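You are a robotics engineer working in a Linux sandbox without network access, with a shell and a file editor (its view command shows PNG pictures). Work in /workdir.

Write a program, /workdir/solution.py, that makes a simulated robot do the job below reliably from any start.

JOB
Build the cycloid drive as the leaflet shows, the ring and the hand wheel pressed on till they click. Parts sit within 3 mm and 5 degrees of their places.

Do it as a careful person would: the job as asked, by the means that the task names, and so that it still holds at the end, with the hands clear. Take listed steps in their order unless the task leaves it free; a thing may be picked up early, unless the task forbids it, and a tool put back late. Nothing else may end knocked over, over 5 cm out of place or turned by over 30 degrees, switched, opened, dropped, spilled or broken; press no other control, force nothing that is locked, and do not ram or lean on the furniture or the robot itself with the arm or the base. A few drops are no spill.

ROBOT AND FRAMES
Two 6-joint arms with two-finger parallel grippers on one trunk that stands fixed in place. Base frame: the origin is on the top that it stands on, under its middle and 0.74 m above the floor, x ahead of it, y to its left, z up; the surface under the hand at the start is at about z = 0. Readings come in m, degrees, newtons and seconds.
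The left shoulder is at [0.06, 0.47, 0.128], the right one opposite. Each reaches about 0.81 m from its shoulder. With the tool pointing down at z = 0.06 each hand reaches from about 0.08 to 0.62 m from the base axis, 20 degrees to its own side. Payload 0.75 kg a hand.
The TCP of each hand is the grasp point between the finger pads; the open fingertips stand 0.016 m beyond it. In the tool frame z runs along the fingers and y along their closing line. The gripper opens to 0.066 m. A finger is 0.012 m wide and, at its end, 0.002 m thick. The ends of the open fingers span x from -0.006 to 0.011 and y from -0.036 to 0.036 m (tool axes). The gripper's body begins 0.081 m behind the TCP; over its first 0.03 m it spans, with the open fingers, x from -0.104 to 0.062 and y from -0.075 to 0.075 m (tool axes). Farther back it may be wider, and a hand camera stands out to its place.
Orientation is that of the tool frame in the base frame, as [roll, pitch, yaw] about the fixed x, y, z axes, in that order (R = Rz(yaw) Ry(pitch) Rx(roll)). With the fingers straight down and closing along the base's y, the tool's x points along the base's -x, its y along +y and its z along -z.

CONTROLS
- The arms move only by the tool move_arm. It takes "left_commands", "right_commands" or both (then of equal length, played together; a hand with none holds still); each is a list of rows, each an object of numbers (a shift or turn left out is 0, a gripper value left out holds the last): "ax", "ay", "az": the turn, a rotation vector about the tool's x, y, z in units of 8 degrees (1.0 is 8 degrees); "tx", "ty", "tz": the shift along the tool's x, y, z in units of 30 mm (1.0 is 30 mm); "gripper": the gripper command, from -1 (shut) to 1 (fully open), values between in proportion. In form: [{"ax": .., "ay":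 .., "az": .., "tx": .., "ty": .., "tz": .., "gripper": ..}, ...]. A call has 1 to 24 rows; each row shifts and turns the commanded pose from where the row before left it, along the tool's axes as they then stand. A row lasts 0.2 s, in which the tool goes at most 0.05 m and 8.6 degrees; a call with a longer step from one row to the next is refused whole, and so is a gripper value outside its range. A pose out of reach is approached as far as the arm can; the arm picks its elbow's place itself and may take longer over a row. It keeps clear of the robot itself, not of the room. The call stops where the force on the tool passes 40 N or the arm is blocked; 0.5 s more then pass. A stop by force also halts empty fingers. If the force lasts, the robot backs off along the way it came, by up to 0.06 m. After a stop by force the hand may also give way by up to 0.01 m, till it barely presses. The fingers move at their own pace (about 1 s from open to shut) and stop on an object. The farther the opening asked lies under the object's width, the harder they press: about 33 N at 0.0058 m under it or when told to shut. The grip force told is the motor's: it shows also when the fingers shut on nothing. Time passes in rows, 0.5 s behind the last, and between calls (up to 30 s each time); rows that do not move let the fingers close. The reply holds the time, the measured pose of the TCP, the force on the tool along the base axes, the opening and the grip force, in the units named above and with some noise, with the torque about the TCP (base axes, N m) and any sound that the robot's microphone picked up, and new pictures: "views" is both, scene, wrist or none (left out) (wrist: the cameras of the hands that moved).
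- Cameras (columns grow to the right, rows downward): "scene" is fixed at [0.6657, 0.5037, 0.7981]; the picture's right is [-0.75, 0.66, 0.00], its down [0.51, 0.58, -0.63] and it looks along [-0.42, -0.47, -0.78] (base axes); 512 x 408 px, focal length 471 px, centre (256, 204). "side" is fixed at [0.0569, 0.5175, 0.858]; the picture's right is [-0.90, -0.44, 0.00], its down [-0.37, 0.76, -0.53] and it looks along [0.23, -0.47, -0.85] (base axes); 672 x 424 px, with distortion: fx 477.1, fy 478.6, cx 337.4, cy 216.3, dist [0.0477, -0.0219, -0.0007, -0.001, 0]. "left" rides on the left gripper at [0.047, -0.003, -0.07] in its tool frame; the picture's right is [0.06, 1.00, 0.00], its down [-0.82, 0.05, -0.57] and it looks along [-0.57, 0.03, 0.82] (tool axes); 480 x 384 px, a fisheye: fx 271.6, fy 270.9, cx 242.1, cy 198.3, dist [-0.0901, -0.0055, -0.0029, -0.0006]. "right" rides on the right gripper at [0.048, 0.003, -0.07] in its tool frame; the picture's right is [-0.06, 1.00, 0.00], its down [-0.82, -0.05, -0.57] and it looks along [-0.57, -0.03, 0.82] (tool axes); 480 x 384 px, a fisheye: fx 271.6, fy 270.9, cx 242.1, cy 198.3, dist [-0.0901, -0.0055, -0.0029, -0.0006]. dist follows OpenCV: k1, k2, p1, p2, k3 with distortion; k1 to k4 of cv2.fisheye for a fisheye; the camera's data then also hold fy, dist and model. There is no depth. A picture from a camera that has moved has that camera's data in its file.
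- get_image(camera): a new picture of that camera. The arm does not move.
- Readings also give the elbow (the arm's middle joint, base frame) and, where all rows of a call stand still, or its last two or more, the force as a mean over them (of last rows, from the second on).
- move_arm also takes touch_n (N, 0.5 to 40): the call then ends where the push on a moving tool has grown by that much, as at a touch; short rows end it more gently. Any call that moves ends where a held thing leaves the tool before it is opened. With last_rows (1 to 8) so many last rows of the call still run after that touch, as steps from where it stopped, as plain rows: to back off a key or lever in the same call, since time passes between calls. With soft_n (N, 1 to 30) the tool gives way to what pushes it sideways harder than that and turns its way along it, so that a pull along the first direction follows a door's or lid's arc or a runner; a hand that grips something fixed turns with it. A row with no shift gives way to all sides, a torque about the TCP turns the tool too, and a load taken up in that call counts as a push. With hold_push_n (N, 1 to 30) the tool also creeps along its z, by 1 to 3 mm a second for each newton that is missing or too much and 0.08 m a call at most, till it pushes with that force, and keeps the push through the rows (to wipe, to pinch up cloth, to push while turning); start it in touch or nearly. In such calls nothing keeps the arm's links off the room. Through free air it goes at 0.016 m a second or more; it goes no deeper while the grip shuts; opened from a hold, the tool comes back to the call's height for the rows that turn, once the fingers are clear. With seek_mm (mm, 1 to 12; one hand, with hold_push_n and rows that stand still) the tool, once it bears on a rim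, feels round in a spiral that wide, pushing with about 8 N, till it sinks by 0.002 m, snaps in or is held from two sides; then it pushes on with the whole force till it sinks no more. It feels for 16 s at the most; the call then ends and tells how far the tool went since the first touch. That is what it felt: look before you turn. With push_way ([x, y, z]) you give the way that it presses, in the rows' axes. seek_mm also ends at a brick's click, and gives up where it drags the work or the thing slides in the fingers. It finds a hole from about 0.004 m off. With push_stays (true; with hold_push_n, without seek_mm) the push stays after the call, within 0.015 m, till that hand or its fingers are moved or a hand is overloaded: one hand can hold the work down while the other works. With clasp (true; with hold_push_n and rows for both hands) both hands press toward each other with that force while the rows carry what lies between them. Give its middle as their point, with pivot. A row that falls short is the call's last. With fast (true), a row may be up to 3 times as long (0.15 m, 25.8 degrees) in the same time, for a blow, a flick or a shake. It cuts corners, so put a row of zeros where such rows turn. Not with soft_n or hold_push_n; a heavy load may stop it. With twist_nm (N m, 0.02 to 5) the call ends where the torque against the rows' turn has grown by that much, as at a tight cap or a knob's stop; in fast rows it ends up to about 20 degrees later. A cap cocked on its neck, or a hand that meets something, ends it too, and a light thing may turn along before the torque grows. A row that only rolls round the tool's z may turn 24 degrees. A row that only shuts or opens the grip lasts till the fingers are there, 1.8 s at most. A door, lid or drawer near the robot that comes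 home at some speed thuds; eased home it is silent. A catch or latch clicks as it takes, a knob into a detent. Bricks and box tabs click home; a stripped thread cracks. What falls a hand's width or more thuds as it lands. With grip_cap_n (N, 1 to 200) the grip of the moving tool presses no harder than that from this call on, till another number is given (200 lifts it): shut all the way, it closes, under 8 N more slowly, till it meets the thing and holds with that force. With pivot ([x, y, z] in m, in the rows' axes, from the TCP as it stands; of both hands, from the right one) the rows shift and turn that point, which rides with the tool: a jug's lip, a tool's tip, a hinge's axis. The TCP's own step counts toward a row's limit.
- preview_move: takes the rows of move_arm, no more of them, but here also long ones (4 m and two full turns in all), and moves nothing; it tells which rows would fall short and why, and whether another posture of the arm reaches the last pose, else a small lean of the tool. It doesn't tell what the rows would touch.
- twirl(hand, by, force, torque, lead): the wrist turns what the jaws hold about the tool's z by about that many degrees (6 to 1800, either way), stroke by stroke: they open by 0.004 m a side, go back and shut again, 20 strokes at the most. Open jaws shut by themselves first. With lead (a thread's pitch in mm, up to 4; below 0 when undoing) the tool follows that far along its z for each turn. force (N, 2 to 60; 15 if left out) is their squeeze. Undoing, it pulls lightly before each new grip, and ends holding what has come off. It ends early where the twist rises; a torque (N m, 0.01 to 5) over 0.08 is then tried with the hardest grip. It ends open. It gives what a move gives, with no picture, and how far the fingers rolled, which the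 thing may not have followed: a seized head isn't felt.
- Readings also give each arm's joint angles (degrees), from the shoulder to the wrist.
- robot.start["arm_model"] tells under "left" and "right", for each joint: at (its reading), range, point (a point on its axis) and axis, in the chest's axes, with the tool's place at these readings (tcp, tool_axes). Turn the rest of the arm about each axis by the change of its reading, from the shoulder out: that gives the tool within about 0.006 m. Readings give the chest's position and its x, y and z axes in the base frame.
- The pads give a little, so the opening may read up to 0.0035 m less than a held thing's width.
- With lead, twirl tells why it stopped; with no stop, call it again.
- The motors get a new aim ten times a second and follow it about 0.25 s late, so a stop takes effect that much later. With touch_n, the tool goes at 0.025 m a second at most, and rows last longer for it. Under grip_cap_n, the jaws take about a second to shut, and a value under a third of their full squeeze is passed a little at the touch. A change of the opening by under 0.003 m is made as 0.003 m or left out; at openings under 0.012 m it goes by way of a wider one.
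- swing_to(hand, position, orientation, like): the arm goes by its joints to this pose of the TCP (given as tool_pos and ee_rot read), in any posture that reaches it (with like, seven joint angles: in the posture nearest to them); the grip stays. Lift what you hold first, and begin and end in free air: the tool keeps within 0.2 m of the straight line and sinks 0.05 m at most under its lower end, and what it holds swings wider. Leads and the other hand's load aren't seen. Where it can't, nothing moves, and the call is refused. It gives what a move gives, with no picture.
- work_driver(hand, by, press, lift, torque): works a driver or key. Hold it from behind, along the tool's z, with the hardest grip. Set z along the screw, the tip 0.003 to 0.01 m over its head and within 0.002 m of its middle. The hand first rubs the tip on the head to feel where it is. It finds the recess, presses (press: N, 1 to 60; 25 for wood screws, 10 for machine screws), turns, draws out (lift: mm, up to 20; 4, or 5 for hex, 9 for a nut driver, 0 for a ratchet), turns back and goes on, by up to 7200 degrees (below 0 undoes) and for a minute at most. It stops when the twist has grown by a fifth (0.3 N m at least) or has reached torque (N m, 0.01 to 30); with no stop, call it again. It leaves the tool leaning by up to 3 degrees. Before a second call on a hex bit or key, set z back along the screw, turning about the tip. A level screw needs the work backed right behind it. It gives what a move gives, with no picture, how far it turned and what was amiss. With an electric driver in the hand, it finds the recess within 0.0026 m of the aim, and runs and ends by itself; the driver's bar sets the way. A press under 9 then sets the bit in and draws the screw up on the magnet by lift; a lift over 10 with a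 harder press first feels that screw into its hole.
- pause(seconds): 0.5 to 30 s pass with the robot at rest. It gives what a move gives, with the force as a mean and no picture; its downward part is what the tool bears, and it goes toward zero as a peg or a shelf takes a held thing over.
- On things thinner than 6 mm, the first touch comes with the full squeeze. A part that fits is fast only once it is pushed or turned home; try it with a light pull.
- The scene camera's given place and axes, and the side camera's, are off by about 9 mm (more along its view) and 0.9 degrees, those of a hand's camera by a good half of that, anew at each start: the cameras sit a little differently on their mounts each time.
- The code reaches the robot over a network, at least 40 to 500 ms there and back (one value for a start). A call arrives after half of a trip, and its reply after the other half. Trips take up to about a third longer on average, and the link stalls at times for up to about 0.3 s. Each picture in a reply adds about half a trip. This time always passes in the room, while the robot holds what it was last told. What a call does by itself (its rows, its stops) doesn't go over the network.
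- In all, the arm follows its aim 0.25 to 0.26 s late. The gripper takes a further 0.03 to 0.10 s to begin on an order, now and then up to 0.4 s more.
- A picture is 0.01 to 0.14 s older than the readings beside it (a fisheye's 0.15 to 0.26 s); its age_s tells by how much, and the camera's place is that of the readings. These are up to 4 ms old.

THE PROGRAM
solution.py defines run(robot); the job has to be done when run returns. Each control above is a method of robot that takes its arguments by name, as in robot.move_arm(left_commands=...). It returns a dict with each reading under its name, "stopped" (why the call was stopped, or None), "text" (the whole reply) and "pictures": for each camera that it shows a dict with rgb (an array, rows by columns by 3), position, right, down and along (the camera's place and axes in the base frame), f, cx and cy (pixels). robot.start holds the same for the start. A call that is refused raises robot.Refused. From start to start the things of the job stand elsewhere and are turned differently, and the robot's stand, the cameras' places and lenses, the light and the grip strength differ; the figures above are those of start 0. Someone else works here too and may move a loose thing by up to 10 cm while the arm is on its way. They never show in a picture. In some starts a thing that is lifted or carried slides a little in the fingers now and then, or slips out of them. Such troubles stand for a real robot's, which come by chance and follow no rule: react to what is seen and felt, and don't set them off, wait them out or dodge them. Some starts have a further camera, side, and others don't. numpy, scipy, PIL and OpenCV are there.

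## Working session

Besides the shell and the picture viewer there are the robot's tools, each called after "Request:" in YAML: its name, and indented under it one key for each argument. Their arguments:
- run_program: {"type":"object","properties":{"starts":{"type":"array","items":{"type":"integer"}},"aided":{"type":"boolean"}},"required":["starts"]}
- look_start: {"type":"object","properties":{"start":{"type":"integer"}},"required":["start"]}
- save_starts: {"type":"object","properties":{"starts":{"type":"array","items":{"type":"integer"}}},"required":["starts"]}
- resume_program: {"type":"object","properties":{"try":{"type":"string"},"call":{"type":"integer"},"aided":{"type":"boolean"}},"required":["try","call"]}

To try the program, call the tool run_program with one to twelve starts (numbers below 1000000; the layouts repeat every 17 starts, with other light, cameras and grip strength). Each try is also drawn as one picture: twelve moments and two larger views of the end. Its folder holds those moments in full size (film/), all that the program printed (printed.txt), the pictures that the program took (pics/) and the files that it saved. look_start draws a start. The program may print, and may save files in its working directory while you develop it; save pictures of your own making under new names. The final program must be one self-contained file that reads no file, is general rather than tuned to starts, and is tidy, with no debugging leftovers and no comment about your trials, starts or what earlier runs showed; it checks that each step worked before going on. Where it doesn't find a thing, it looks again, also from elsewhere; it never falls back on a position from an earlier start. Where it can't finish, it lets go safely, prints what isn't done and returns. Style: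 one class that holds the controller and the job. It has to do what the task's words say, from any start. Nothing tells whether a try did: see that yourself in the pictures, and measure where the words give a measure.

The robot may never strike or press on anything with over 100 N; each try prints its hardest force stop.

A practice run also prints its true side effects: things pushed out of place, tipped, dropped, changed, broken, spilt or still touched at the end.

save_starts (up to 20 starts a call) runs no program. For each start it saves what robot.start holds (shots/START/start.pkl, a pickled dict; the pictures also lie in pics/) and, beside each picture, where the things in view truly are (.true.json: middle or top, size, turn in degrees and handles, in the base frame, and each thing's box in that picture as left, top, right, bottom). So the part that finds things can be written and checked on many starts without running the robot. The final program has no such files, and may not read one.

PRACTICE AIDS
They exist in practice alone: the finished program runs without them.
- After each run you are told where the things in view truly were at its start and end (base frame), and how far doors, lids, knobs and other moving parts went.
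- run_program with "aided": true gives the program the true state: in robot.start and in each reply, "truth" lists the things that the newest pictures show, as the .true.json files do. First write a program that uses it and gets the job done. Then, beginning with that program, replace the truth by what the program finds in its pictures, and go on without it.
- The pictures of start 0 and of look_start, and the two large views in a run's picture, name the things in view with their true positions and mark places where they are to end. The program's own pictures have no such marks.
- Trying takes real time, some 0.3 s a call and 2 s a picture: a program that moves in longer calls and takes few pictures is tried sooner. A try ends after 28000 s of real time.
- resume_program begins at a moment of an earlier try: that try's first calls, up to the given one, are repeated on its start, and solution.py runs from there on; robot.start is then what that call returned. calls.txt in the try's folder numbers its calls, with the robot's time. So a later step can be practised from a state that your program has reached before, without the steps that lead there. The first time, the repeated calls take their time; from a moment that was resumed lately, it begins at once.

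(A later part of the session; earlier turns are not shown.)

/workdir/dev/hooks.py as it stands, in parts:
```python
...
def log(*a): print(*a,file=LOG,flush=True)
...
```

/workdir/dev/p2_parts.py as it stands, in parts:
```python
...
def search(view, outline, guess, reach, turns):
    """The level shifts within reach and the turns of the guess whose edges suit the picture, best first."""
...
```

```bash
cd /workdir && cat dev/full.py dev/hooks.py dev/build.py dev/lib.py dev/sf.py dev/lg.sh dev/mv.py dev/pecks.py dev/drift.py dev/plan_test.py; ls runs | tail -14
```

```text
def _review(s,arm,part):
    CycloidBuilder.review(s,arm,part)
    s.say('DONE',part.kind.name,getattr(part,'clicked',''),s.true(part.kind.name,s.base.T@part.seat),'cam',s.true('cam'),'base',s.true('base'))
    s.checkpoint()
Dev.review=_review
def _recover(s):
    s.say('TROUBLE',traceback.format_exc()[-500:]); CycloidBuilder.recover(s)
Dev.recover=_recover
def experiment(d):
    if STATE: d.get_ready=lambda:None
    d.gentle=True
    d.build(); d.report()


# ================= dev only
import pickle, time, traceback, base64, zlib
np.set_printoptions(precision=2, suppress=True, linewidth=200)
NAMES={'drive base':'base','roller':'roller','eccentric cam':'cam','cam bearing':'bearing','lobed disc':'disc','output flange':'flange','pin ring':'ring','hand wheel':'wheel'}
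LOG=open('log.txt','w'); VIEWS=[]; FITS=[]; MOVES=[]
def log(*a): print(*a,file=LOG,flush=True)
def show(T): return '%s yaw %.1f tilt %.1f'%((T[:3,3]*1e3).round(1),yaw_of(T)/DEG,tilt_of(T)/DEG)
_fit=fit_pose
def fit_pose(view,outline,guess,cov,spans):
    f=_fit(view,outline,guess,cov,spans)
    if f is not None: f.guess=guess; f.cov=cov
    return f
class Counting:
    def __init__(s,robot): s.robot=robot; s.start=robot.start; s.Refused=robot.Refused; s.n=0; s.truth={}; s.t=0
    def __getattr__(s,name):
        def call(**kw):
            s.n+=1; r=getattr(s.robot,name)(**kw); s.t=r.get("time_s",s.t); s.last=r if "left_force" in r else s.last
            if r.get('truth'): s.truth=r['truth']
            if r.get('stopped'): log('  STOPPED',s.n,r['stopped'])
            for l in r['text'].split('\n'):
                if l and not l.startswith(('time_s','left_','right_','chest ','truth')) and 'joints allow' not in l: log('  TEXT',s.n,l[:240])
            return r
        return call
class Dev(CycloidBuilder):
    def __init__(s,robot):
        if STATE: s.robot=Counting(robot); s.heard=''; s.rests=[]
        else: super().__init__(Counting(robot))
        s.t0=time.time()
    def say(s,*a): log('[%d %.0fs]'%(s.robot.n,s.robot.t),*a)
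    def true(s,name,T=None):
        c=[t for t in s.robot.truth if NAMES.get(t['name'])==name]
        if not c: return ''
        t=min(c,key=lambda t:0 if T is None else np.linalg.norm(np.array(t['centre'][:2])-T[:2,3]))
        return 'TRUE %s yaw %s tilt %s'%(np.array([*t['centre'][:2],t['foot_top_z'][0]])*1e3,t['yaw'],t['tilt'])
    def look(s,arm):
        v=super().look(arm); v.id=len(VIEWS); s.last_view=v
        VIEWS.append(dict(rgb=cv2.imencode('.png',v.rgb.astype(np.uint8))[1],f=v.f,c=v.c,dist=v.dist,hand=v.hand,q=v.q,gap=v.gap,T=v.T,mount=v.mount,call=s.robot.n,truth=s.robot.truth))
        return v
    def record(s,view,thing,fit,tag):
        if fit is None: s.say('  fit',tag,thing.kind.name,'v%d'%view.id,None); return
        FITS.append(dict(view=view.id,name=thing.kind.name,tag=tag,T=fit.T,edges=fit.edges.astype(np.float32),good=fit.good,guess=fit.guess,cov=fit.cov))
        s.say('  fit#%d'%(len(FITS)-1),tag,thing.kind.name,'v%d'%view.id,'%.2f/%d'%(fit.share,len(fit.good)),'d',untwist(inv(fit.guess)@fit.T)/np.repeat([MM,DEG],3),show(view.T@fit.T),s.true(thing.kind.name,view.T@fit.T))
    def accept(s,view,thing,fit,mark):
        s.record(view,thing,fit,'acc'); return super().accept(view,thing,fit,mark)
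    def drive(s,arm,goals,*a,**k):
        q0=arm.q; lead=arm.lead.copy()
        try: return super().drive(arm,goals,*a,**k)
        finally: MOVES.append((s.robot.n,arm.name,q0,goals[-1],arm.q,lead+friction(arm.name,goals[-1]),k.get('free',True),s.robot.last[arm.name+'_force'],s.robot.last[arm.name+'_wrist_torque']))
    def settle(s,arm,T,point=TIP,*a,**k):
        n=s.robot.n; ok=super().settle(arm,T,point,*a,**k)
        s.say('  settle',ok,s.robot.n-n,(carry(s.tool(arm),point)-carry(T,point))*1e3,untwist(s.tool(arm)@inv(T))[3:]/DEG); return ok
    def accept_hold(s,view,fit):
        s.record(view,view.arm.held,fit,'held'); return super().accept_hold(view,fit)
    def inspect(s,view,part,*b):
        global fit_pose
        old=fit_pose; got=[]
        def fit_pose(*a): got.append(old(*a)); return got[-1]
        try: T=super().inspect(view,part,*b)
        finally: fit_pose=old
        s.record(view,part,got[-1],'insp'); s.say('INSPECT',part.kind.name,None if T is None else show(inv(part.seat)@T)); return T
    def pick(s,plan):
        s.say('PICK',plan.thing.kind.name,plan.arm.name,'cost %.1f'%plan.cost,show(plan.thing.T),'lean %.0f'%(180-tilt_of(plan.grasp)/DEG),'to',(plan.target[:3,3]*1e3).round())
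        ok=super().pick(plan); s.say('picked',ok,plan.arm.gap); return ok
    def lower(s,arm,T,point,push,*a):
        h=super().lower(arm,T,point,push,*a)
        if arm.held and arm.held.kind in (FLANGE,WHEEL): s.peek(arm)
        s.say('  lower %s push %.0f:'%(arm.held.kind.name if arm.held else 'hand',push*1e3),about_z(arm.q[0]).T@(carry(s.tool(arm),point)-carry(T,point))*1e3,'F',s.robot.last[arm.name+'_force'],s.true('cam') if arm.held and arm.held.kind in (FLANGE,WHEEL) else ''); return h
    def peek(s,arm): s.robot.get_image(camera=arm.name)
    def note_turn(s,view,cam,fit,t): s.record(view,cam,fit,'insp'); s.say('INSPECT cam %.1f'%(t/DEG))
    def cam_turn(s,cam):
        t=super().cam_turn(cam); s.say('CAMTURN %.1f'%(t/DEG),s.true('cam'),s.true('base')); return t
    def take_stock(s,views):
        super().take_stock(views); s.report(); s.checkpoint()
    def report(s):
        for a in s.arms: s.say(a.name,'off',s.terms[a.terms][:6]/DEG,'sag',s.terms[a.terms][6:12]/DEG,'mount',s.terms[a.terms][12:]/np.repeat([MM,DEG],3),'lead',(a.lead/DEG).T.ravel())
        s.say('leaflet',show(s.leaflet),'base',show(s.base.T))
        s.say('loose',' '.join('%s(%.0f,%.0f,%.0f)'%(t.kind.name,*t.T[:3,3]*1e3) for t in s.loose))
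    def checkpoint(s):
        things=[s.base]+s.loose+s.rests+s.built+[a.held for a in s.arms if a.held]
        for t in things: t.kind=t.kind.name
        pickle.dump({k:v for k,v in vars(s).items() if k not in('robot','heard','views','t0','last_view') and not callable(v)},open('state_%d.pkl'%s.robot.n,'wb'))
        for t in things: t.kind=KINDS[t.kind]
        s.say('CHECKPOINT')
    def restore(s,blob):
        vars(s).update(pickle.loads(zlib.decompress(base64.b64decode(blob))))
        for t in [s.base]+s.loose+s.rests+s.built+[a.held for a in s.arms if a.held]: t.kind=KINDS[t.kind]
        s.note(s.robot.start)
def run(robot):
    d=Dev(robot)
    try:
        if STATE: d.restore(STATE)
        experiment(d)
    except Exception: log(traceback.format_exc()); print(traceback.format_exc()[-600:])
    finally:
        pickle.dump((VIEWS,FITS,MOVES),open('dev.pkl','wb')); print('calls',d.robot.n,'t',d.robot.t,'real',round(time.time()-d.t0),'cpu',round(time.process_time()))
import sys,zlib,base64,glob
src=''.join(open(f).read() for f in sorted(glob.glob('/workdir/dev/p[0-9]_*.py')))
if len(sys.argv)>1:
    state=base64.b64encode(zlib.compress(open(sys.argv[2],'rb').read())).decode() if len(sys.argv)>2 else ''
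    src+=open('/workdir/dev/hooks.py').read()+f'STATE={state!r}\n'+open(sys.argv[1]).read()
compile(src,'solution.py','exec'); open('/workdir/solution.py','w').write(src); print(len(src.split('\n')),'lines')
import pickle,json,glob,sys,time
exec(open('/workdir/dev/p1_tools.py').read()+open('/workdir/dev/p2_parts.py').read())
np.set_printoptions(precision=3,suppress=True,linewidth=170)
NAMES={'drive base':'base','roller':'roller','eccentric cam':'cam','cam bearing':'bearing','lobed disc':'disc','output flange':'flange','pin ring':'ring','hand wheel':'wheel','leaflet':'leaflet'}
def truth_of(s):
    out={}
    for f in glob.glob(f'/workdir/shots/{s%17}/pics/*.true.json'):
        for t in json.load(open(f))['things']:
            if t['name'] in NAMES: out[(NAMES[t['name']],tuple(t['centre']))]=t
    return out
def paint(v,edges=None,T=None,good=None,sc=2,im=None):
    if im is None: im=cv2.resize((255*(v.rgb[...,::-1]/255)**0.75).astype(np.uint8),None,fx=sc,fy=sc,interpolation=cv2.INTER_CUBIC)
    if edges is not None:
        for k,p in enumerate((project(v,carry(T,edges[:,:3]))+0.5)*sc-0.5): cv2.circle(im,tuple(np.round(p*16).astype(int)),13,(0,0,255) if good is None or good[k] else (255,255,0),-1,cv2.LINE_AA,4)
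    return im
def crop(im,v,T,sc,size,z=0.):
    c=(project(v,carry(T,np.array([0,0,z])))*sc).astype(int); p=cv2.copyMakeBorder(im,size,size,size,size,0); c=np.clip(c,0,np.array(im.shape[1::-1]))
    return p[c[1]+size//2:c[1]+size//2+size,c[0]+size//2:c[0]+size//2+size].copy()
def sheet(ims,cols,path='/workdir/dev/g.png'):
    ims=list(ims)
    while len(ims)%cols: ims.append(np.zeros_like(ims[0]))
    cv2.imwrite(path,np.vstack([np.hstack(ims[i:i+cols]) for i in range(0,len(ims),cols)]))
def load(run):
    V,F,M=pickle.load(open(glob.glob(f'/workdir/runs/{run}')[0]+'/dev.pkl','rb')); return V,F,M
def mkview(d):
    v=Record(**d); v.rgb=cv2.imdecode(d['rgb'],1).astype(np.float32); v.fisheye=True; v.colours=None; return v
# show fits: run, filter expression on (i,f), scale, size, cols [, raw]
import sys; sys.path.insert(0,'dev')
from lib import *
V,F,M=load(sys.argv[1]); sc=float(sys.argv[3]); size=int(sys.argv[4]); ims=[]
for i,f in enumerate(F):
    if eval(sys.argv[2],dict(i=i,**f)):
        v=mkview(V[f['view']]); im=paint(v,None if len(sys.argv)>6 else f['edges'].astype(float),f['T'],f['good'],sc)
        im=crop(im,v,f['T'],sc,size,KINDS[f['name']].height*MM/2) if size else im
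        im=cv2.rotate(im,cv2.ROTATE_180); cv2.putText(im,f"{i} {f['tag']} {f['good'].mean():.2f}",(3,14),0,.45,(0,255,255),1); ims.append(im)
sheet(ims,int(sys.argv[5]))
#!/bin/bash
# lg.sh run from_call to_call [grep -v pattern]
awk -v a=$2 -v b=$3 '/^\[/{n=substr($1,2)+0} n>=a&&n<=b' /workdir/runs/$1*/log.txt | grep -vE "${4:-^$}" | sed -E 's/  +/ /g; s/\[ /[/g; s/ yaw / y/g; s/ tilt / t/g; s/ [0-9]+s\]/]/' | cut -c1-${5:-170}
import sys; sys.path.insert(0,'dev')
from lib import *
np.set_printoptions(precision=2,suppress=True,linewidth=200,formatter={'float':lambda x:'%5.2f'%x})
V,F,M=load(sys.argv[1])
for n,h,q0,g,q1,lead,free,f,t in M:
    if int(sys.argv[2])<=n<=int(sys.argv[3]):
        way=np.sign(g-q0)*(abs(g-q0)>1e-5)
        print(n,h[0],'ask',np.clip((g-q0)/DEG,-9,9),'err',(q1-g)/DEG,'bias',lead[:5,0]/DEG,'band',lead[:5,1]/DEG)
import re,glob,sys,numpy as np,collections
np.set_printoptions(precision=2,suppress=True,linewidth=200)
S=collections.defaultdict(list); sett=collections.Counter(); first=[]
vec=lambda s:np.array(s.split(),float)
for pat in sys.argv[1:]:
  for run in sorted(glob.glob(f'runs/{pat}_start*')):
    L=open(run+'/log.txt').read().split('\n'); tries=0; last=None; kind=None
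    for i,l in enumerate(L):
        m=re.search(r'PICK (\w+)',l)
        if m: kind=m.group(1); tries=0
        m=re.search(r'settle (\w+) (\d+) \[([^]]*)\]',l)
        if m: last=(m.group(1)=='True',int(m.group(2)),vec(m.group(3))); sett[(m.group(1),min(int(m.group(2)),6))]+=1
        m=re.search(r'lower (\w+) push ([58]): \[([^]]*)\]',l)
        if m:
            e=vec(m.group(3)); ok=e[2]<-2
            if m.group(2)=='5': tries+=1; e5=e
            if ok or m.group(2)=='8':
                name=m.group(1) if m.group(1)!='hand' else 'hand-'+kind
                if tries==1: first.append((name,ok,last[0],np.hypot(*last[2][:2]),*e5,m.group(2)))
            if ok: S[name].append(tries); tries=0
for k,v in S.items(): print(k,len(v),'first %.2f'%np.mean(np.array(v)==1),sorted(x for x in v if x>1))
print(sorted(sett.items()))
F=[f for f in first if not f[0].startswith('hand')]
for ok in (True,False):
    a=np.array([f[2:7] for f in F if f[1]==ok],float); print('ok' if ok else 'fail',len(a),'settled',a[:,0].mean(),'resid',a[:,1].mean(),'mean',a[:,2:].mean(0),'std',a[:,2:].std(0))
print(' | '.join('%s %d %.1f %.1f %.1f'%(f[0][:3],f[2],f[4],f[5],f[6]) for f in F if not f[1]))
import re,glob,sys
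for run in sorted(glob.glob(f'runs/{sys.argv[1]}_start*')):
    L=open(run+'/log.txt').read(); out=[]; by=None
    for l in L.split('\n'):
        m=re.search(r'base TRUE \[[^]]*\] yaw (\S+)',l)
        if m: by=float(m.group(1))
        w=lambda y:'%+d'%((float(y)-by+180)%360-180)
        m=re.search(r'DONE (\w+) (\S*).* cam TRUE \[[^]]*\] yaw (\S+)',l)
        if m and m.group(1)!='roller': out.append('%s%s%s'%(m.group(1)[:2].upper(),'*'*(m.group(2)=='True'),w(m.group(3))))
        m=re.search(r'CAMTURN (\S+) TRUE \[[^]]*\] yaw (\S+)',l)
        if m: out.append('(est %s true %s)'%(m.group(1),w(m.group(2))))
        m=re.search(r'lower (flange|wheel).*TRUE \[[^]]*\] yaw (\S+)',l)
        if m: out.append(m.group(1)[0]+w(m.group(2)))
    print(run[-3:],' '.join(out))
import sys,pickle,json,glob,time
src=''.join(open(f).read() for f in sorted(glob.glob('/workdir/dev/p[0-9]_*.py'))); exec(src)
NAMES={'drive base':'base','roller':'roller','eccentric cam':'cam','cam bearing':'bearing','lobed disc':'disc','output flange':'flange','pin ring':'ring','hand wheel':'wheel','leaflet':'leaflet'}
def setup(s):
    start=pickle.load(open(f'/workdir/shots/{s}/start.pkl','rb')); b=CycloidBuilder(Record(start=start)); seen={}
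    for f in glob.glob(f'/workdir/shots/{s}/pics/*.true.json'):
        for t in json.load(open(f))['things']:
            if t['name'] in NAMES: seen[(NAMES[t['name']],tuple(t['centre']))]=t
    b.leaflet=flat(0.42,0,0)
    for (n,c),t in seen.items():
        if n=='leaflet': b.leaflet=flat(c[0],c[1],(t['yaw']+90)*DEG)@flat(-LEAFLET.depth/2); b.has=True
        elif n=='base': b.base=Record(kind=BASE,T=flat(c[0],c[1],t['yaw']*DEG))
        else: b.loose.append(Record(kind=KINDS[n],T=flat(c[0],c[1],t['yaw']*DEG,KINDS[n].lies*MM),foot=KINDS[n].lies*MM))
    if not hasattr(b,'has'): b.leaflet=flat(max(0.45,b.base.T[0,3]+0.11),0,0)
    return b
if __name__=='__main__':
  for s in map(int,sys.argv[1:]):
    b=setup(s); out=[]; t0=time.time()
    for kind in list(KINDS.values())[1:]:
        while b.seats(kind):
            things=[t for t in b.loose if t.kind is kind]
            if not things: out.append(kind.name+'?'); break
            targets=[b.base.T@x for x in b.seats(kind)]
            plan=direct=b.transfer(things,targets,[b.base]); tag=''
            if direct.cost>8:
                f=b.ferry(things,targets); tag='(d%.0f f%.0f)'%(direct.cost,f.cost) 
            if direct.cost==np.inf: thing=things[0]; target=targets[0]
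            else: thing=plan.thing; target=plan.target; tag+='%s%.0f'%(plan.arm.name[0],plan.cost)
            out.append(kind.name[:2]+':'+tag)
            b.loose=[t for t in b.loose if t is not thing]; thing.seat=inv(b.base.T)@target; b.built.append(thing)
            if thing.foot: b.rests.append(Record(kind=kind,T=thing.T))
    c=min((lean/(5*DEG))**2+b.effort(a,RING,b.base.T@grasp(h,lean),[b.base]) for a,lean,h in product(b.arms,LEANS,holds((0,0,29.5),6,30*DEG)))
    print(s,hasattr(b,'has'),' '.join(out),'press %.1f'%c,'%.0fs'%(time.time()-t0),flush=True)
018_start112
018_start113
019_start102
019_start103
019_start105
019_start108
019_start113
019_start114
019_start115
019_start116
019_start117
019_start118
019_start121
019_start123
```

```bash
cd /workdir && python3 dev/pecks.py 019; for r in runs/019_start*; do echo $r $(grep -c "lower ring push 5" $r/log.txt) $(grep -c "lower flange push 5" $r/log.txt) $(grep -c "lower wheel push 5" $r/log.txt) $(grep -c "lower cam push 5" $r/log.txt); done
```

```text
hand-roller 89 first 1.00 []
roller 83 first 0.95 [2, 2, 2, 3]
hand-cam 11 first 1.00 []
cam 10 first 0.50 [2, 2, 2, 2, 2]
hand-bearing 10 first 1.00 []
bearing 20 first 0.85 [2, 3, 6]
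hand-disc 11 first 1.00 []
disc 21 first 0.81 [2, 2, 3, 3]
hand-flange 10 first 1.00 []
flange 10 first 0.60 [2, 2, 3, 4]
hand-ring 10 first 1.00 []
ring 10 first 0.30 [2, 2, 3, 5, 5, 5, 13]
hand-wheel 10 first 1.00 []
wheel 10 first 0.80 [3, 10]
[(('False', 4), 10), (('False', 5), 88), (('True', 0), 128), (('True', 1), 488), (('True', 2), 180), (('True', 3), 83), (('True', 4), 31)]
ok 135 settled 0.7703703703703704 resid 0.4139489417042219 mean [ 0.08 -0.05 -4.73] std [0.59 0.35 1.92]
fail 29 settled 0.5517241379310345 resid 0.46344180476710184 mean [ 1.58 -0.01  0.02] std [0.89 0.48 0.95]
rol 1 0.2 -0.1 -0.6 | rol 1 1.2 -0.1 -0.1 | rol 0 2.5 0.5 -0.7 | cam 1 1.9 -0.3 -0.2 | dis 1 1.0 -0.5 1.1 | rin 1 0.8 -0.1 0.4 | cam 1 2.9 0.8 1.6 | bea 0 1.2 -0.1 -0.4 | dis 0 0.8 -0.4 -0.4 | rin 0 0.9 -0.1 1.0 | rol 0 0.8 0.6 -0.1 | fla 0 1.9 0.3 -0.1 | rin 0 1.6 -0.1 1.7 | whe 0 2.7 0.3 -1.1 | bea 1 1.6 -1.0 -1.9 | dis 1 0.3 -0.1 0.2 | fla 1 2.3 -0.8 -1.4 | rin 0 0.8 0.0 0.8 | cam 1 1.8 -0.5 0.2 | rin 1 0.4 0.0 0.5 | cam 1 3.5 1.5 0.7 | rin 0 0.7 0.2 0.6 | whe 0 0.9 0.2 -1.3 | cam 1 2.1 0.1 1.3 | dis 0 1.0 0.3 0.9 | fla 1 2.0 -0.3 -1.3 | rin 1 2.6 -0.6 1.0 | bea 1 2.6 -0.1 -0.9 | fla 0 2.9 -0.0 -0.9
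runs/019_start102 2 1 1 2
runs/019_start103 1 1 1 2
runs/019_start105 13 1 1 1
runs/019_start108 0 0 0 0
runs/019_start113 1 1 1 1
runs/019_start114 5 3 3 1
runs/019_start115 3 4 1 1
runs/019_start116 2 1 1 2
runs/019_start117 5 1 10 2
runs/019_start118 5 2 1 2
runs/019_start121 0 0 0 0
runs/019_start123 1 2 1 1
```

```bash
cd /workdir && n=$(grep -n "PICK ring" runs/019_start105/log.txt | head -1 | cut -d: -f1); sed -n "$n,+110p" runs/019_start105/log.txt | sed -E 's/  +/ /g; s/\[ /[/g; s/ yaw / y/g; s/ tilt / t/g; s/ [0-9]+s\]/]/' | cut -c1-170
```

```text
[572] PICK ring left cost 0.5 [398.8 240.2 9. ] y7.5 t0.0 lean 0 to [359. 25. 28.]
[578] fit#166 acc ring v129 0.91/423 d [-0.51 -0.73 -0.06 -0.12 0.19 -1.96] [398.3 239.3 8.9] y7.4 t0.2 TRUE [399. 242. 9.] y-95.0 t0
[580] settle True 1 [-0.48 0.53 0.27] [-0.38 0.23 -0.09]
[581] fit#167 acc ring v130 0.88/344 d [0.01 -0.23 -0.17 -0.02 0.1 0.04] [398.3 239.1 8.8] y7.4 t0.1 TRUE [399. 242. 9.] y-95.0 t0
[583] settle True 2 [0.25 -0.9 0.68] [-0.51 0.01 -0.14]
[584] lower hand push 5: [-0.88 0.54 -5.72] F [-0.4, 0.7, -0.1] 
[584] settle True 0 [-0.48 0.92 -0.52] [-0.12 0.31 -0.01]
[585] fit#168 acc ring v131 0.88/336 d [-0.02 -0.25 -0.04 -0.06 0.11 0.03] [398.3 238.9 9. ] y7.5 t0.1 TRUE [399. 242. 9.] y-95.0 t0
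[587] fit#169 held ring v132 0.91/305 d [0.14 0.34 -0.03 -0.02 0.08 0.28] [397.8 239.7 9. ] y7.6 t0.2 TRUE [399. 243. 9.] y-94.0 t0
[588] picked True 0.0167
[591] fit#170 held ring v133 0.85/304 d [0.05 -0. -0.11 0. -0.2 0.1 ] [358.7 25. 64.3] y-3.6 t0.4 TRUE [362. 27. 63.] y-106.0 t0
[591] fit#171 acc base v133 0.75/79 d [-0.03 -3.05 -0.13 0.02 -0.13 -0.03] [360.3 27.9 -0.1] y150.2 t0.1 TRUE [363. 28. 0.] y151.0 t0
[593] settle True 2 [-0.95 0.06 1.41] [0.4 0.16 -0.17]
[594] fit#172 held ring v134 0.86/304 d [0. 0.04 0.05 -0.02 0.28 -0.07] [359.5 27.8 41.4] y-4.3 t0.7 TRUE [364. 30. 40.] y-106.0 t1
[594] fit#173 acc base v134 0.75/55 d [0.18 0.1 -0.22 0. 0.06 -0.06] [360.1 27.8 -0.2] y150.2 t0.1 TRUE [363. 28. 0.] y151.0 t0
[599] settle False 5 [0.71 0.08 1.48] [0. -0.13 -0.1 ]
[601] lower ring push 5: [0.92 -0.05 0.98] F [0.2, 0.3, 8.7] 
[602] lower ring push 8: [1.03 0.02 1.25] F [-1.7, 1.9, 3.2] 
[605] settle True 2 [-0.64 0.16 -0.92] [0.05 0.37 -0.11]
[606] fit#174 held ring v135 0.86/304 d [-0.03 -0.02 0.03 -0.1 0.06 -0.03] [359.5 27.9 39.1] y-4.3 t0.4 TRUE [363. 30. 38.] y-106.0 t0
[606] fit#175 acc base v135 0.68/63 d [0.07 -0.04 -0.26 0.02 0.1 -0.02] [360.1 27.9 -0.3] y150.1 t0.1 TRUE [363. 28. 0.] y151.0 t0
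[608] settle True 2 [0.01 -0.07 0.83] [-0.1 0.4 -0.13]
[609] lower ring push 5: [0.13 -0.16 0.96] F [-1.3, 1.0, 4.3] 
[610] lower ring push 8: [0.79 -0.21 1.19] F [-2.1, 2.1, 8.2] 
[613] settle True 2 [0.16 -0.57 1.3 ] [-0.2 0.57 -0.11]
[614] fit#176 held ring v136 0.85/305 d [0.04 0.02 0.1 0.14 -0.31 0. ] [360.4 27.3 41.3] y-4.2 t0.2 TRUE [365. 30. 41.] y-106.0 t0
[614] fit#177 acc base v136 0.76/55 d [0.12 0.27 -0.34 0.01 0.02 -0.04] [359.9 27.7 -0.3] y150.1 t0.0 TRUE [363. 28. 0.] y151.0 t0
[616] settle True 2 [0.33 -0.09 -0.66] [-0.32 0.32 0.09]
[617] lower ring push 5: [1.47 0.32 1.33] F [0.3, 0.4, 0.7] 
[618] lower ring push 8: [1.79 0.34 1.5 ] F [-1.0, 2.2, 4.3] 
[620] settle True 1 [0.78 -0.44 1.6 ] [-0.05 -0.12 -0.08]
[621] fit#178 held ring v137 0.83/304 d [0.03 -0.03 0.21 -0.18 -0.07 0.07] [361.5 27.2 41.6] y-4.2 t0.3 TRUE [365. 29. 41.] y-106.0 t0
[621] fit#179 acc base v137 0.75/56 d [-0.03 0.23 -0.3 -0.01 0.02 0. ] [360. 27.6 -0.3] y150.1 t0.0 TRUE [363. 28. 0.] y151.0 t0
[622] settle True 1 [0.1 -0.11 0.24] [0.03 0.12 0.06]
[623] lower ring push 5: [0.92 -0.4 1.01] F [-1.0, 0.5, 3.3] 
[624] lower ring push 8: [1.13 -0.33 1.18] F [-2.1, 1.6, 4.5] 
[627] settle True 1 [0.65 -0.43 -0.89] [-0.17 0.24 0.35]
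[628] fit#180 held ring v138 0.86/302 d [-0.03 0.03 0.11 -0.11 -0.07 -0.07] [360.7 27.8 39.1] y-3.9 t0.3 TRUE [365. 30. 38.] y-106.0 t0
[628] fit#181 acc base v138 0.68/60 d [-0.07 -0.01 -0.25 0.07 0.04 -0.03] [360.1 27.7 -0.2] y150.1 t0.1 TRUE [363. 28. 0.] y151.0 t0
[633] settle False 5 [0.58 0.15 0.81] [0.05 -0.04 0.02]
[634] lower ring push 5: [-0.06 -0.13 0.84] F [-0.7, 1.2, 3.5] 
[635] lower ring push 8: [0.53 -0.14 1. ] F [-1.7, 2.1, 4.0] 
[638] settle True 2 [0.16 0.84 -0.44] [-0.16 0.31 0.02]
[639] fit#182 held ring v139 0.85/303 d [-0.03 -0.01 0.07 -0.05 0.13 0.03] [359.7 28.5 39.5] y-4.1 t0.5 TRUE [364. 31. 39.] y-106.0 t0
[639] fit#183 acc base v139 0.66/61 d [-0.16 -0.1 -0.27 0.04 0.06 -0.01] [360.2 27.7 -0.3] y150.1 t0.1 TRUE [363. 28. 0.] y151.0 t0
[640] settle True 1 [0.14 -0.32 0.54] [0.02 -0.32 0.03]
[641] lower ring push 5: [1.61 -0.24 1.84] F [-1.4, 1.4, -0.1] 
[643] lower ring push 8: [2.19 -0.32 1.76] F [-3.4, 1.4, 3.4] 
[645] settle True 1 [0.09 -0.61 1.53] [-0.45 -0.5 -0.06]
[646] fit#184 held ring v140 0.84/303 d [0.02 -0.05 -0.01 -0.25 0.21 -0.04] [360.3 26.4 41.5] y-4.3 t0.9 TRUE [364. 29. 40.] y-106.0 t1
[646] fit#185 acc base v140 0.71/55 d [-0.16 0.05 -0.33 0. 0.01 0.02] [360.2 27.6 -0.3] y150.1 t0.0 TRUE [363. 28. 0.] y151.0 t0
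[648] settle True 2 [-0.11 0.05 -1.24] [-0.34 0.2 -0.14]
[649] lower ring push 5: [0.11 0.55 1.69] F [-1.8, 3.5, -1.1] 
[651] lower ring push 8: [2.88 0.53 1.82] F [1.9, -2.6, 7.6] 
[654] settle True 2 [0.66 -0.5 0.05] [-0.39 0.28 -0.02]
[655] fit#186 held ring v141 0.86/302 d [0.04 0.02 0.01 0.3 -0.38 0.01] [360.9 27.2 39.7] y-4.2 t0.2 TRUE [365. 29. 39.] y-106.0 t0
[655] fit#187 acc base v141 0.69/58 d [-0.03 -0.08 -0.23 0.06 -0.01 0. ] [360.2 27.8 -0.2] y150.1 t0.1 TRUE [363. 28. 0.] y151.0 t0
[658] settle True 3 [-0.11 0.29 -0.29] [0.09 -0.06 -0.02]
[659] lower ring push 5: [0.09 0.2 1.05] F [-0.5, 1.3, 4.4] 
[660] lower ring push 8: [0.5 0.23 1.35] F [-1.8, 1.9, 7.5] 
[665] settle True 3 [0.68 0.67 0.37] [0.37 -0.13 0.1 ]
[666] fit#188 held ring v142 0.83/302 d [-0.02 -0.02 0.11 -0.16 0.01 -0. ] [361.8 28.9 40.5] y-4.1 t0.2 TRUE [365. 31. 40.] y-106.0 t0
[666] fit#189 acc base v142 0.72/57 d [-0.17 -0.24 -0.1 0.03 -0.04 -0.04] [360.4 27.9 -0.1] y150.1 t0.1 TRUE [363. 28. 0.] y151.0 t0
[668] settle True 2 [-0.06 0.23 0.72] [0.03 -0.09 0.03]
[669] lower ring push 5: [0.36 -0.38 0.74] F [-0.6, 0.5, 4.0] 
[670] lower ring push 8: [0.9 -0.49 0.8 ] F [-0.6, 1.1, 7.3] 
[673] settle True 2 [0.19 -0.02 0.96] [-0.25 -0.02 0.23]
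[674] fit#190 held ring v143 0.85/302 d [-0.02 0.02 0.05 -0.08 0.08 0.04] [360.7 28.9 41.1] y-3.9 t0.4 TRUE [364. 31. 40.] y-106.0 t0
[674] fit#191 acc base v143 0.71/56 d [-0.18 0.12 -0.13 0.01 0.13 -0.01] [360.2 27.6 -0.1] y150.1 t0.1 TRUE [363. 28. 0.] y151.0 t0
[675] settle True 1 [-0.14 0.14 1.32] [-0.3 0.32 -0.05]
[677] lower ring push 5: [0.47 -0.6 0.92] F [-0.6, -0.1, 3.9] 
[678] lower ring push 8: [0.53 -0.63 1.09] F [-0.6, 0.8, 9.0] 
[680] settle True 1 [0.55 0.34 -0.36] [0.12 -0.01 -0.05]
[681] fit#192 held ring v144 0.86/303 d [0.01 0.03 0.14 0.16 -0.3 0.03] [360. 28.7 39.7] y-4.2 t0.5 TRUE [364. 31. 38.] y-106.0 t1
[681] fit#193 acc base v144 0.68/60 d [0.11 -0.12 -0.27 0.01 0.01 -0.01] [360.1 27.9 -0.3] y150.1 t0.0 TRUE [363. 28. 0.] y151.0 t0
[686] settle False 5 [-0.25 0.58 0.25] [0.35 -0.09 -0.03]
[687] lower ring push 5: [-0.75 -0.12 0.89] F [-0.8, 1.5, 2.0] 
[688] lower ring push 8: [1.11 -0.23 1.2 ] F [-1.5, 1.9, 3.6] 
[690] settle True 1 [0.04 0.6 -0.89] [0.15 0.03 0.18]
[691] fit#194 held ring v145 0.86/303 d [0.01 -0.01 0.16 -0.54 0.21 0.01] [359.3 27.8 39.2] y-4.0 t0.5 TRUE [363. 30. 38.] y-106.0 t0
[691] fit#195 acc base v145 0.62/61 d [-0.13 -0.12 -0.12 0.02 -0.03 0.01] [360.3 27.8 -0.1] y150.1 t0.0 TRUE [363. 28. 0.] y151.0 t0
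[693] settle True 2 [-0.11 0.12 -0.38] [0.14 0.54 0.09]
[694] lower ring push 5: [0.41 0.25 0.67] F [0.7, 0.4, 8.0] 
[695] lower ring push 8: [0.63 0.29 0.91] F [-1.2, 2.3, 3.4] 
[697] settle True 0 [-0.43 0.13 1.81] [-0.84 0.05 -0.01]
[698] fit#196 held ring v146 0.86/301 d [0.06 -0.03 0.36 -0.02 -0.49 -0.02] [360.6 26.2 42.7] y-4.3 t1.3 TRUE [365. 28. 41.] y-106.0 t1
[698] fit#197 acc base v146 0.75/55 d [0.11 0.17 -0.18 -0.01 0. 0. ] [360. 27.7 -0.2] y150.1 t0.0 TRUE [363. 28. 0.] y151.0 t0
[703] settle False 5 [0.3 -0.36 0.77] [-0.18 0.16 -0.12]
[704] lower ring push 5: [-0.08 -1.18 -5.46] F [2.3, -4.6, 1.2] 
[705] lower ring push 3: [1.11 -1.96 2.01] F [-1.2, -1.0, 7.6] 
[710] fit#198 acc base v147 0.96/195 d [-0.21 2.08 0.51 0.08 -0.17 0.07] [359.1 25.8 0.5] y150.2 t0.2 TRUE [363. 28. 0.] y151.0 t0
[710] fit#199 insp ring v147 0.92/384 d [0.12 -0.01 1.75 -0.09 0.16 -0.1 ] [359.3 25.8 30.2] y-4.2 t0.4 TRUE [363. 28. 30.] y-106.0 t0
[710] INSPECT ring [0.1 -0. 1.7] y-0.1 t0.2
[710] DONE ring False TRUE [363. 28. 30.] y-106.0 t0 cam TRUE [360. 29. 10.] y148.0 t0 base TRUE [363. 28. 0.] y151.0 t0
[710] CHECKPOINT
[714] fit#200 acc base v148 0.92/189 d [0.02 0.23 0.87 0.04 0.08 0.06] [359. 25.6 0.9] y150.3 t0.1 TRUE [363. 28. 0.] y151.0 t0
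[716] settle True 2 [-0.5 0.33 -1.43] [0.27 0.02 0.05]
[721] settle False 5 [-0.73 1.11 -1.21] [0.27 -0.06 -0.15]
 TEXT 729 heard: snap
[735] fit#201 acc base v149 0.95/209 d [0. -0.07 0.38 0.15 -0. 0.06] [359. 25.7 0.4] y150.3 t0.2 TRUE [363. 28. 0.] y151.0 t0
[735] fit#202 insp ring v149 0.85/394 d [-0.12 -0.07 0.89 0.12 -0.65 -0.24] [358.9 25.7 29.3] y-4.2 t0.6 TRUE [363. 28. 28.] y-106.0 t0
[735] INSPECT ring [-0.1 -0.1 0.9] y-0.2 t0.7
[735] DONE ring True TRUE [363. 28. 28.] y-106.0 t0 cam TRUE [360. 29. 10.] y148.0 t0 base TRUE [363. 28. 0.] y151.0 t0
[735] CHECKPOINT
[735] PICK wheel left cost 0.5 [125.2 -84.1 0. ] y-3.7 t0.0 lean 7 to [359. 26. 40.]
[738] fit#203 acc wheel v150 1.00/55 d [-1.43 0.72 -0.4 0.06 0.04 -7.09] [35.3 -88.4 -0.4] y-7.1 t0.1 TRUE [41. -90. 0.] y-51.0 t0
[741] fit#204 acc wheel v151 0.99/96 d [-0.34 -0.69 -0.32 0.08 0.01 -6.25] [35.4 -88.8 -0.3] y-6.3 t0.1 TRUE [41. -90. 0.] y-51.0 t0
[744] fit#205 acc wheel v152 1.00/96 d [0.53 0.58 -0.46 0.04 -0.03 -7.14] [34.8 -88. -0.5] y-7.1 t0.1 TRUE [41. -90. 0.] y-51.0 t0
[748] fit#206 acc wheel v153 1.00/71 d [-0.48 0.05 -0.41 -0.07 0.11 4.08] [35.5 -88.7 -0.4] y-7.2 t0.1 TRUE [41. -90. 0.] y-51.0 t0
[748] picked False 0.0659
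[748] PICK wheel right cost 3.5 [35.5 -88.7 -0.4] y-7.2 t0.1 lean 14 to [359. 26. 40.]
```

```bash
cd /workdir && python3 dev/sf.py 019_start105 "i in (171,175,198,200)" 1.5 0 2
```

```text
(no output)
```

View /workdir/dev/g.png

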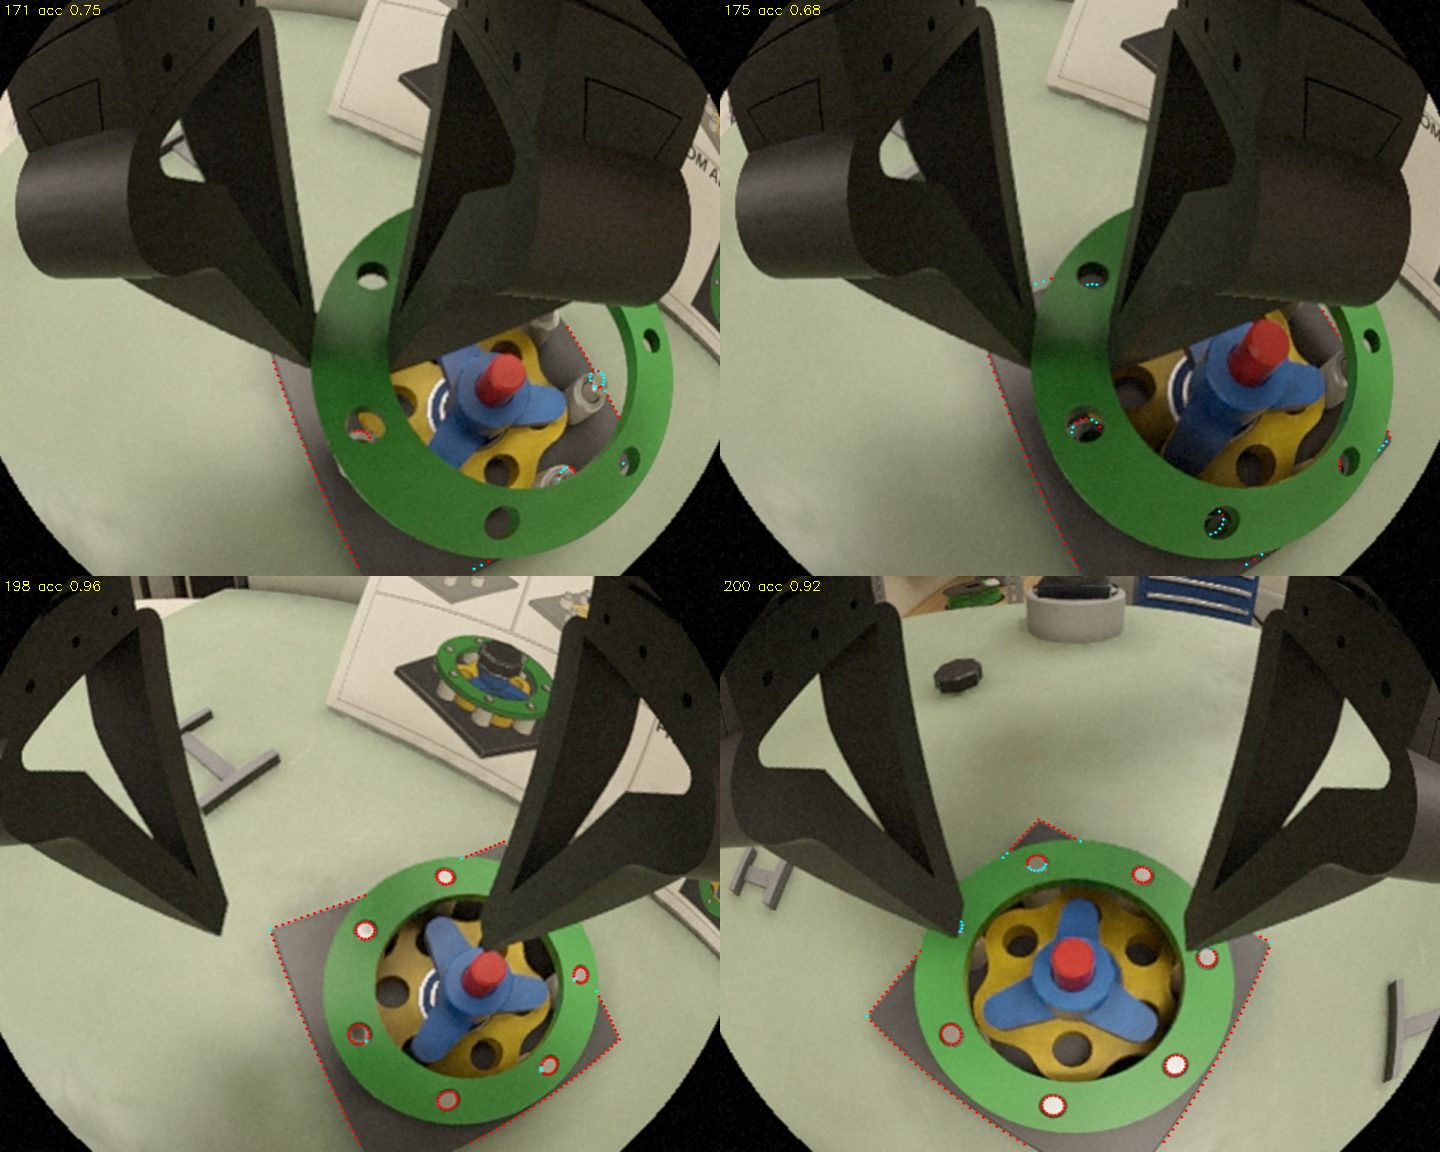

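```bash
cd /workdir && cat > dev/basebias.py <<'E'
import re,glob,sys,numpy as np,collections
np.set_printoptions(precision=1,suppress=True,linewidth=200)
vec=lambda s:np.array(s.split(),float); S=collections.defaultdict(list)
for pat in sys.argv[1:]:
  for run in sorted(glob.glob(f'runs/{pat}_start*')):
    L=open(run+'/log.txt').read().split('\n'); last=None; prev=None; seen=set()
    for l in L:
        m=re.search(r'acc base v\d+ (\S+)/(\d+) d \[([^]]*)\]',l)
        if m: prev=last; last=(float(m.group(1)),int(m.group(2)),vec(m.group(3)))
        m=re.search(r'DONE (\w+)',l)
        if m and (m.group(1)=='roller' or m.group(1) not in seen):
            seen.add(m.group(1)); S[m.group(1)].append((np.hypot(*last[2][:2]),prev[0],prev[1]))
for k,v in S.items():
    a=np.array(v); print(k,'shift rms %.2f'%np.sqrt((a[:,0]**2).mean()),'worst',np.sort(a[:,0])[::-1][:8],'share min',np.sort(a[:,1])[:4]*100,'n min',np.sort(a[:,2])[:4])
E
python3 dev/basebias.py 019 018
```

```text
roller shift rms 0.33 worst [0.8 0.7 0.7 0.7 0.7 0.6 0.6 0.6] share min [60. 61. 63. 64.] n min [124. 125. 125. 126.]
cam shift rms 0.26 worst [0.5 0.4 0.4 0.4 0.3 0.3 0.3 0.3] share min [66. 72. 72. 74.] n min [171. 172. 173. 174.]
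bearing shift rms 0.31 worst [0.5 0.5 0.5 0.4 0.4 0.3 0.3 0.3] share min [62. 68. 68. 70.] n min [153. 158. 159. 159.]
disc shift rms 0.37 worst [1.  0.4 0.4 0.4 0.4 0.4 0.3 0.3] share min [60. 65. 66. 66.] n min [155. 160. 161. 167.]
flange shift rms 0.38 worst [0.5 0.5 0.5 0.5 0.4 0.3 0.3 0.3] share min [65. 80. 82. 84.] n min [170. 178. 187. 188.]
ring shift rms 0.71 worst [2.1 0.4 0.4 0.4 0.3 0.2 0.2 0.2] share min [72. 75. 80. 86.] n min [54. 55. 67. 72.]
wheel shift rms 0.31 worst [0.5 0.5 0.4 0.3 0.3 0.2 0.2 0.2] share min [83. 84. 87. 88.] n min [132. 146. 169. 172.]
```

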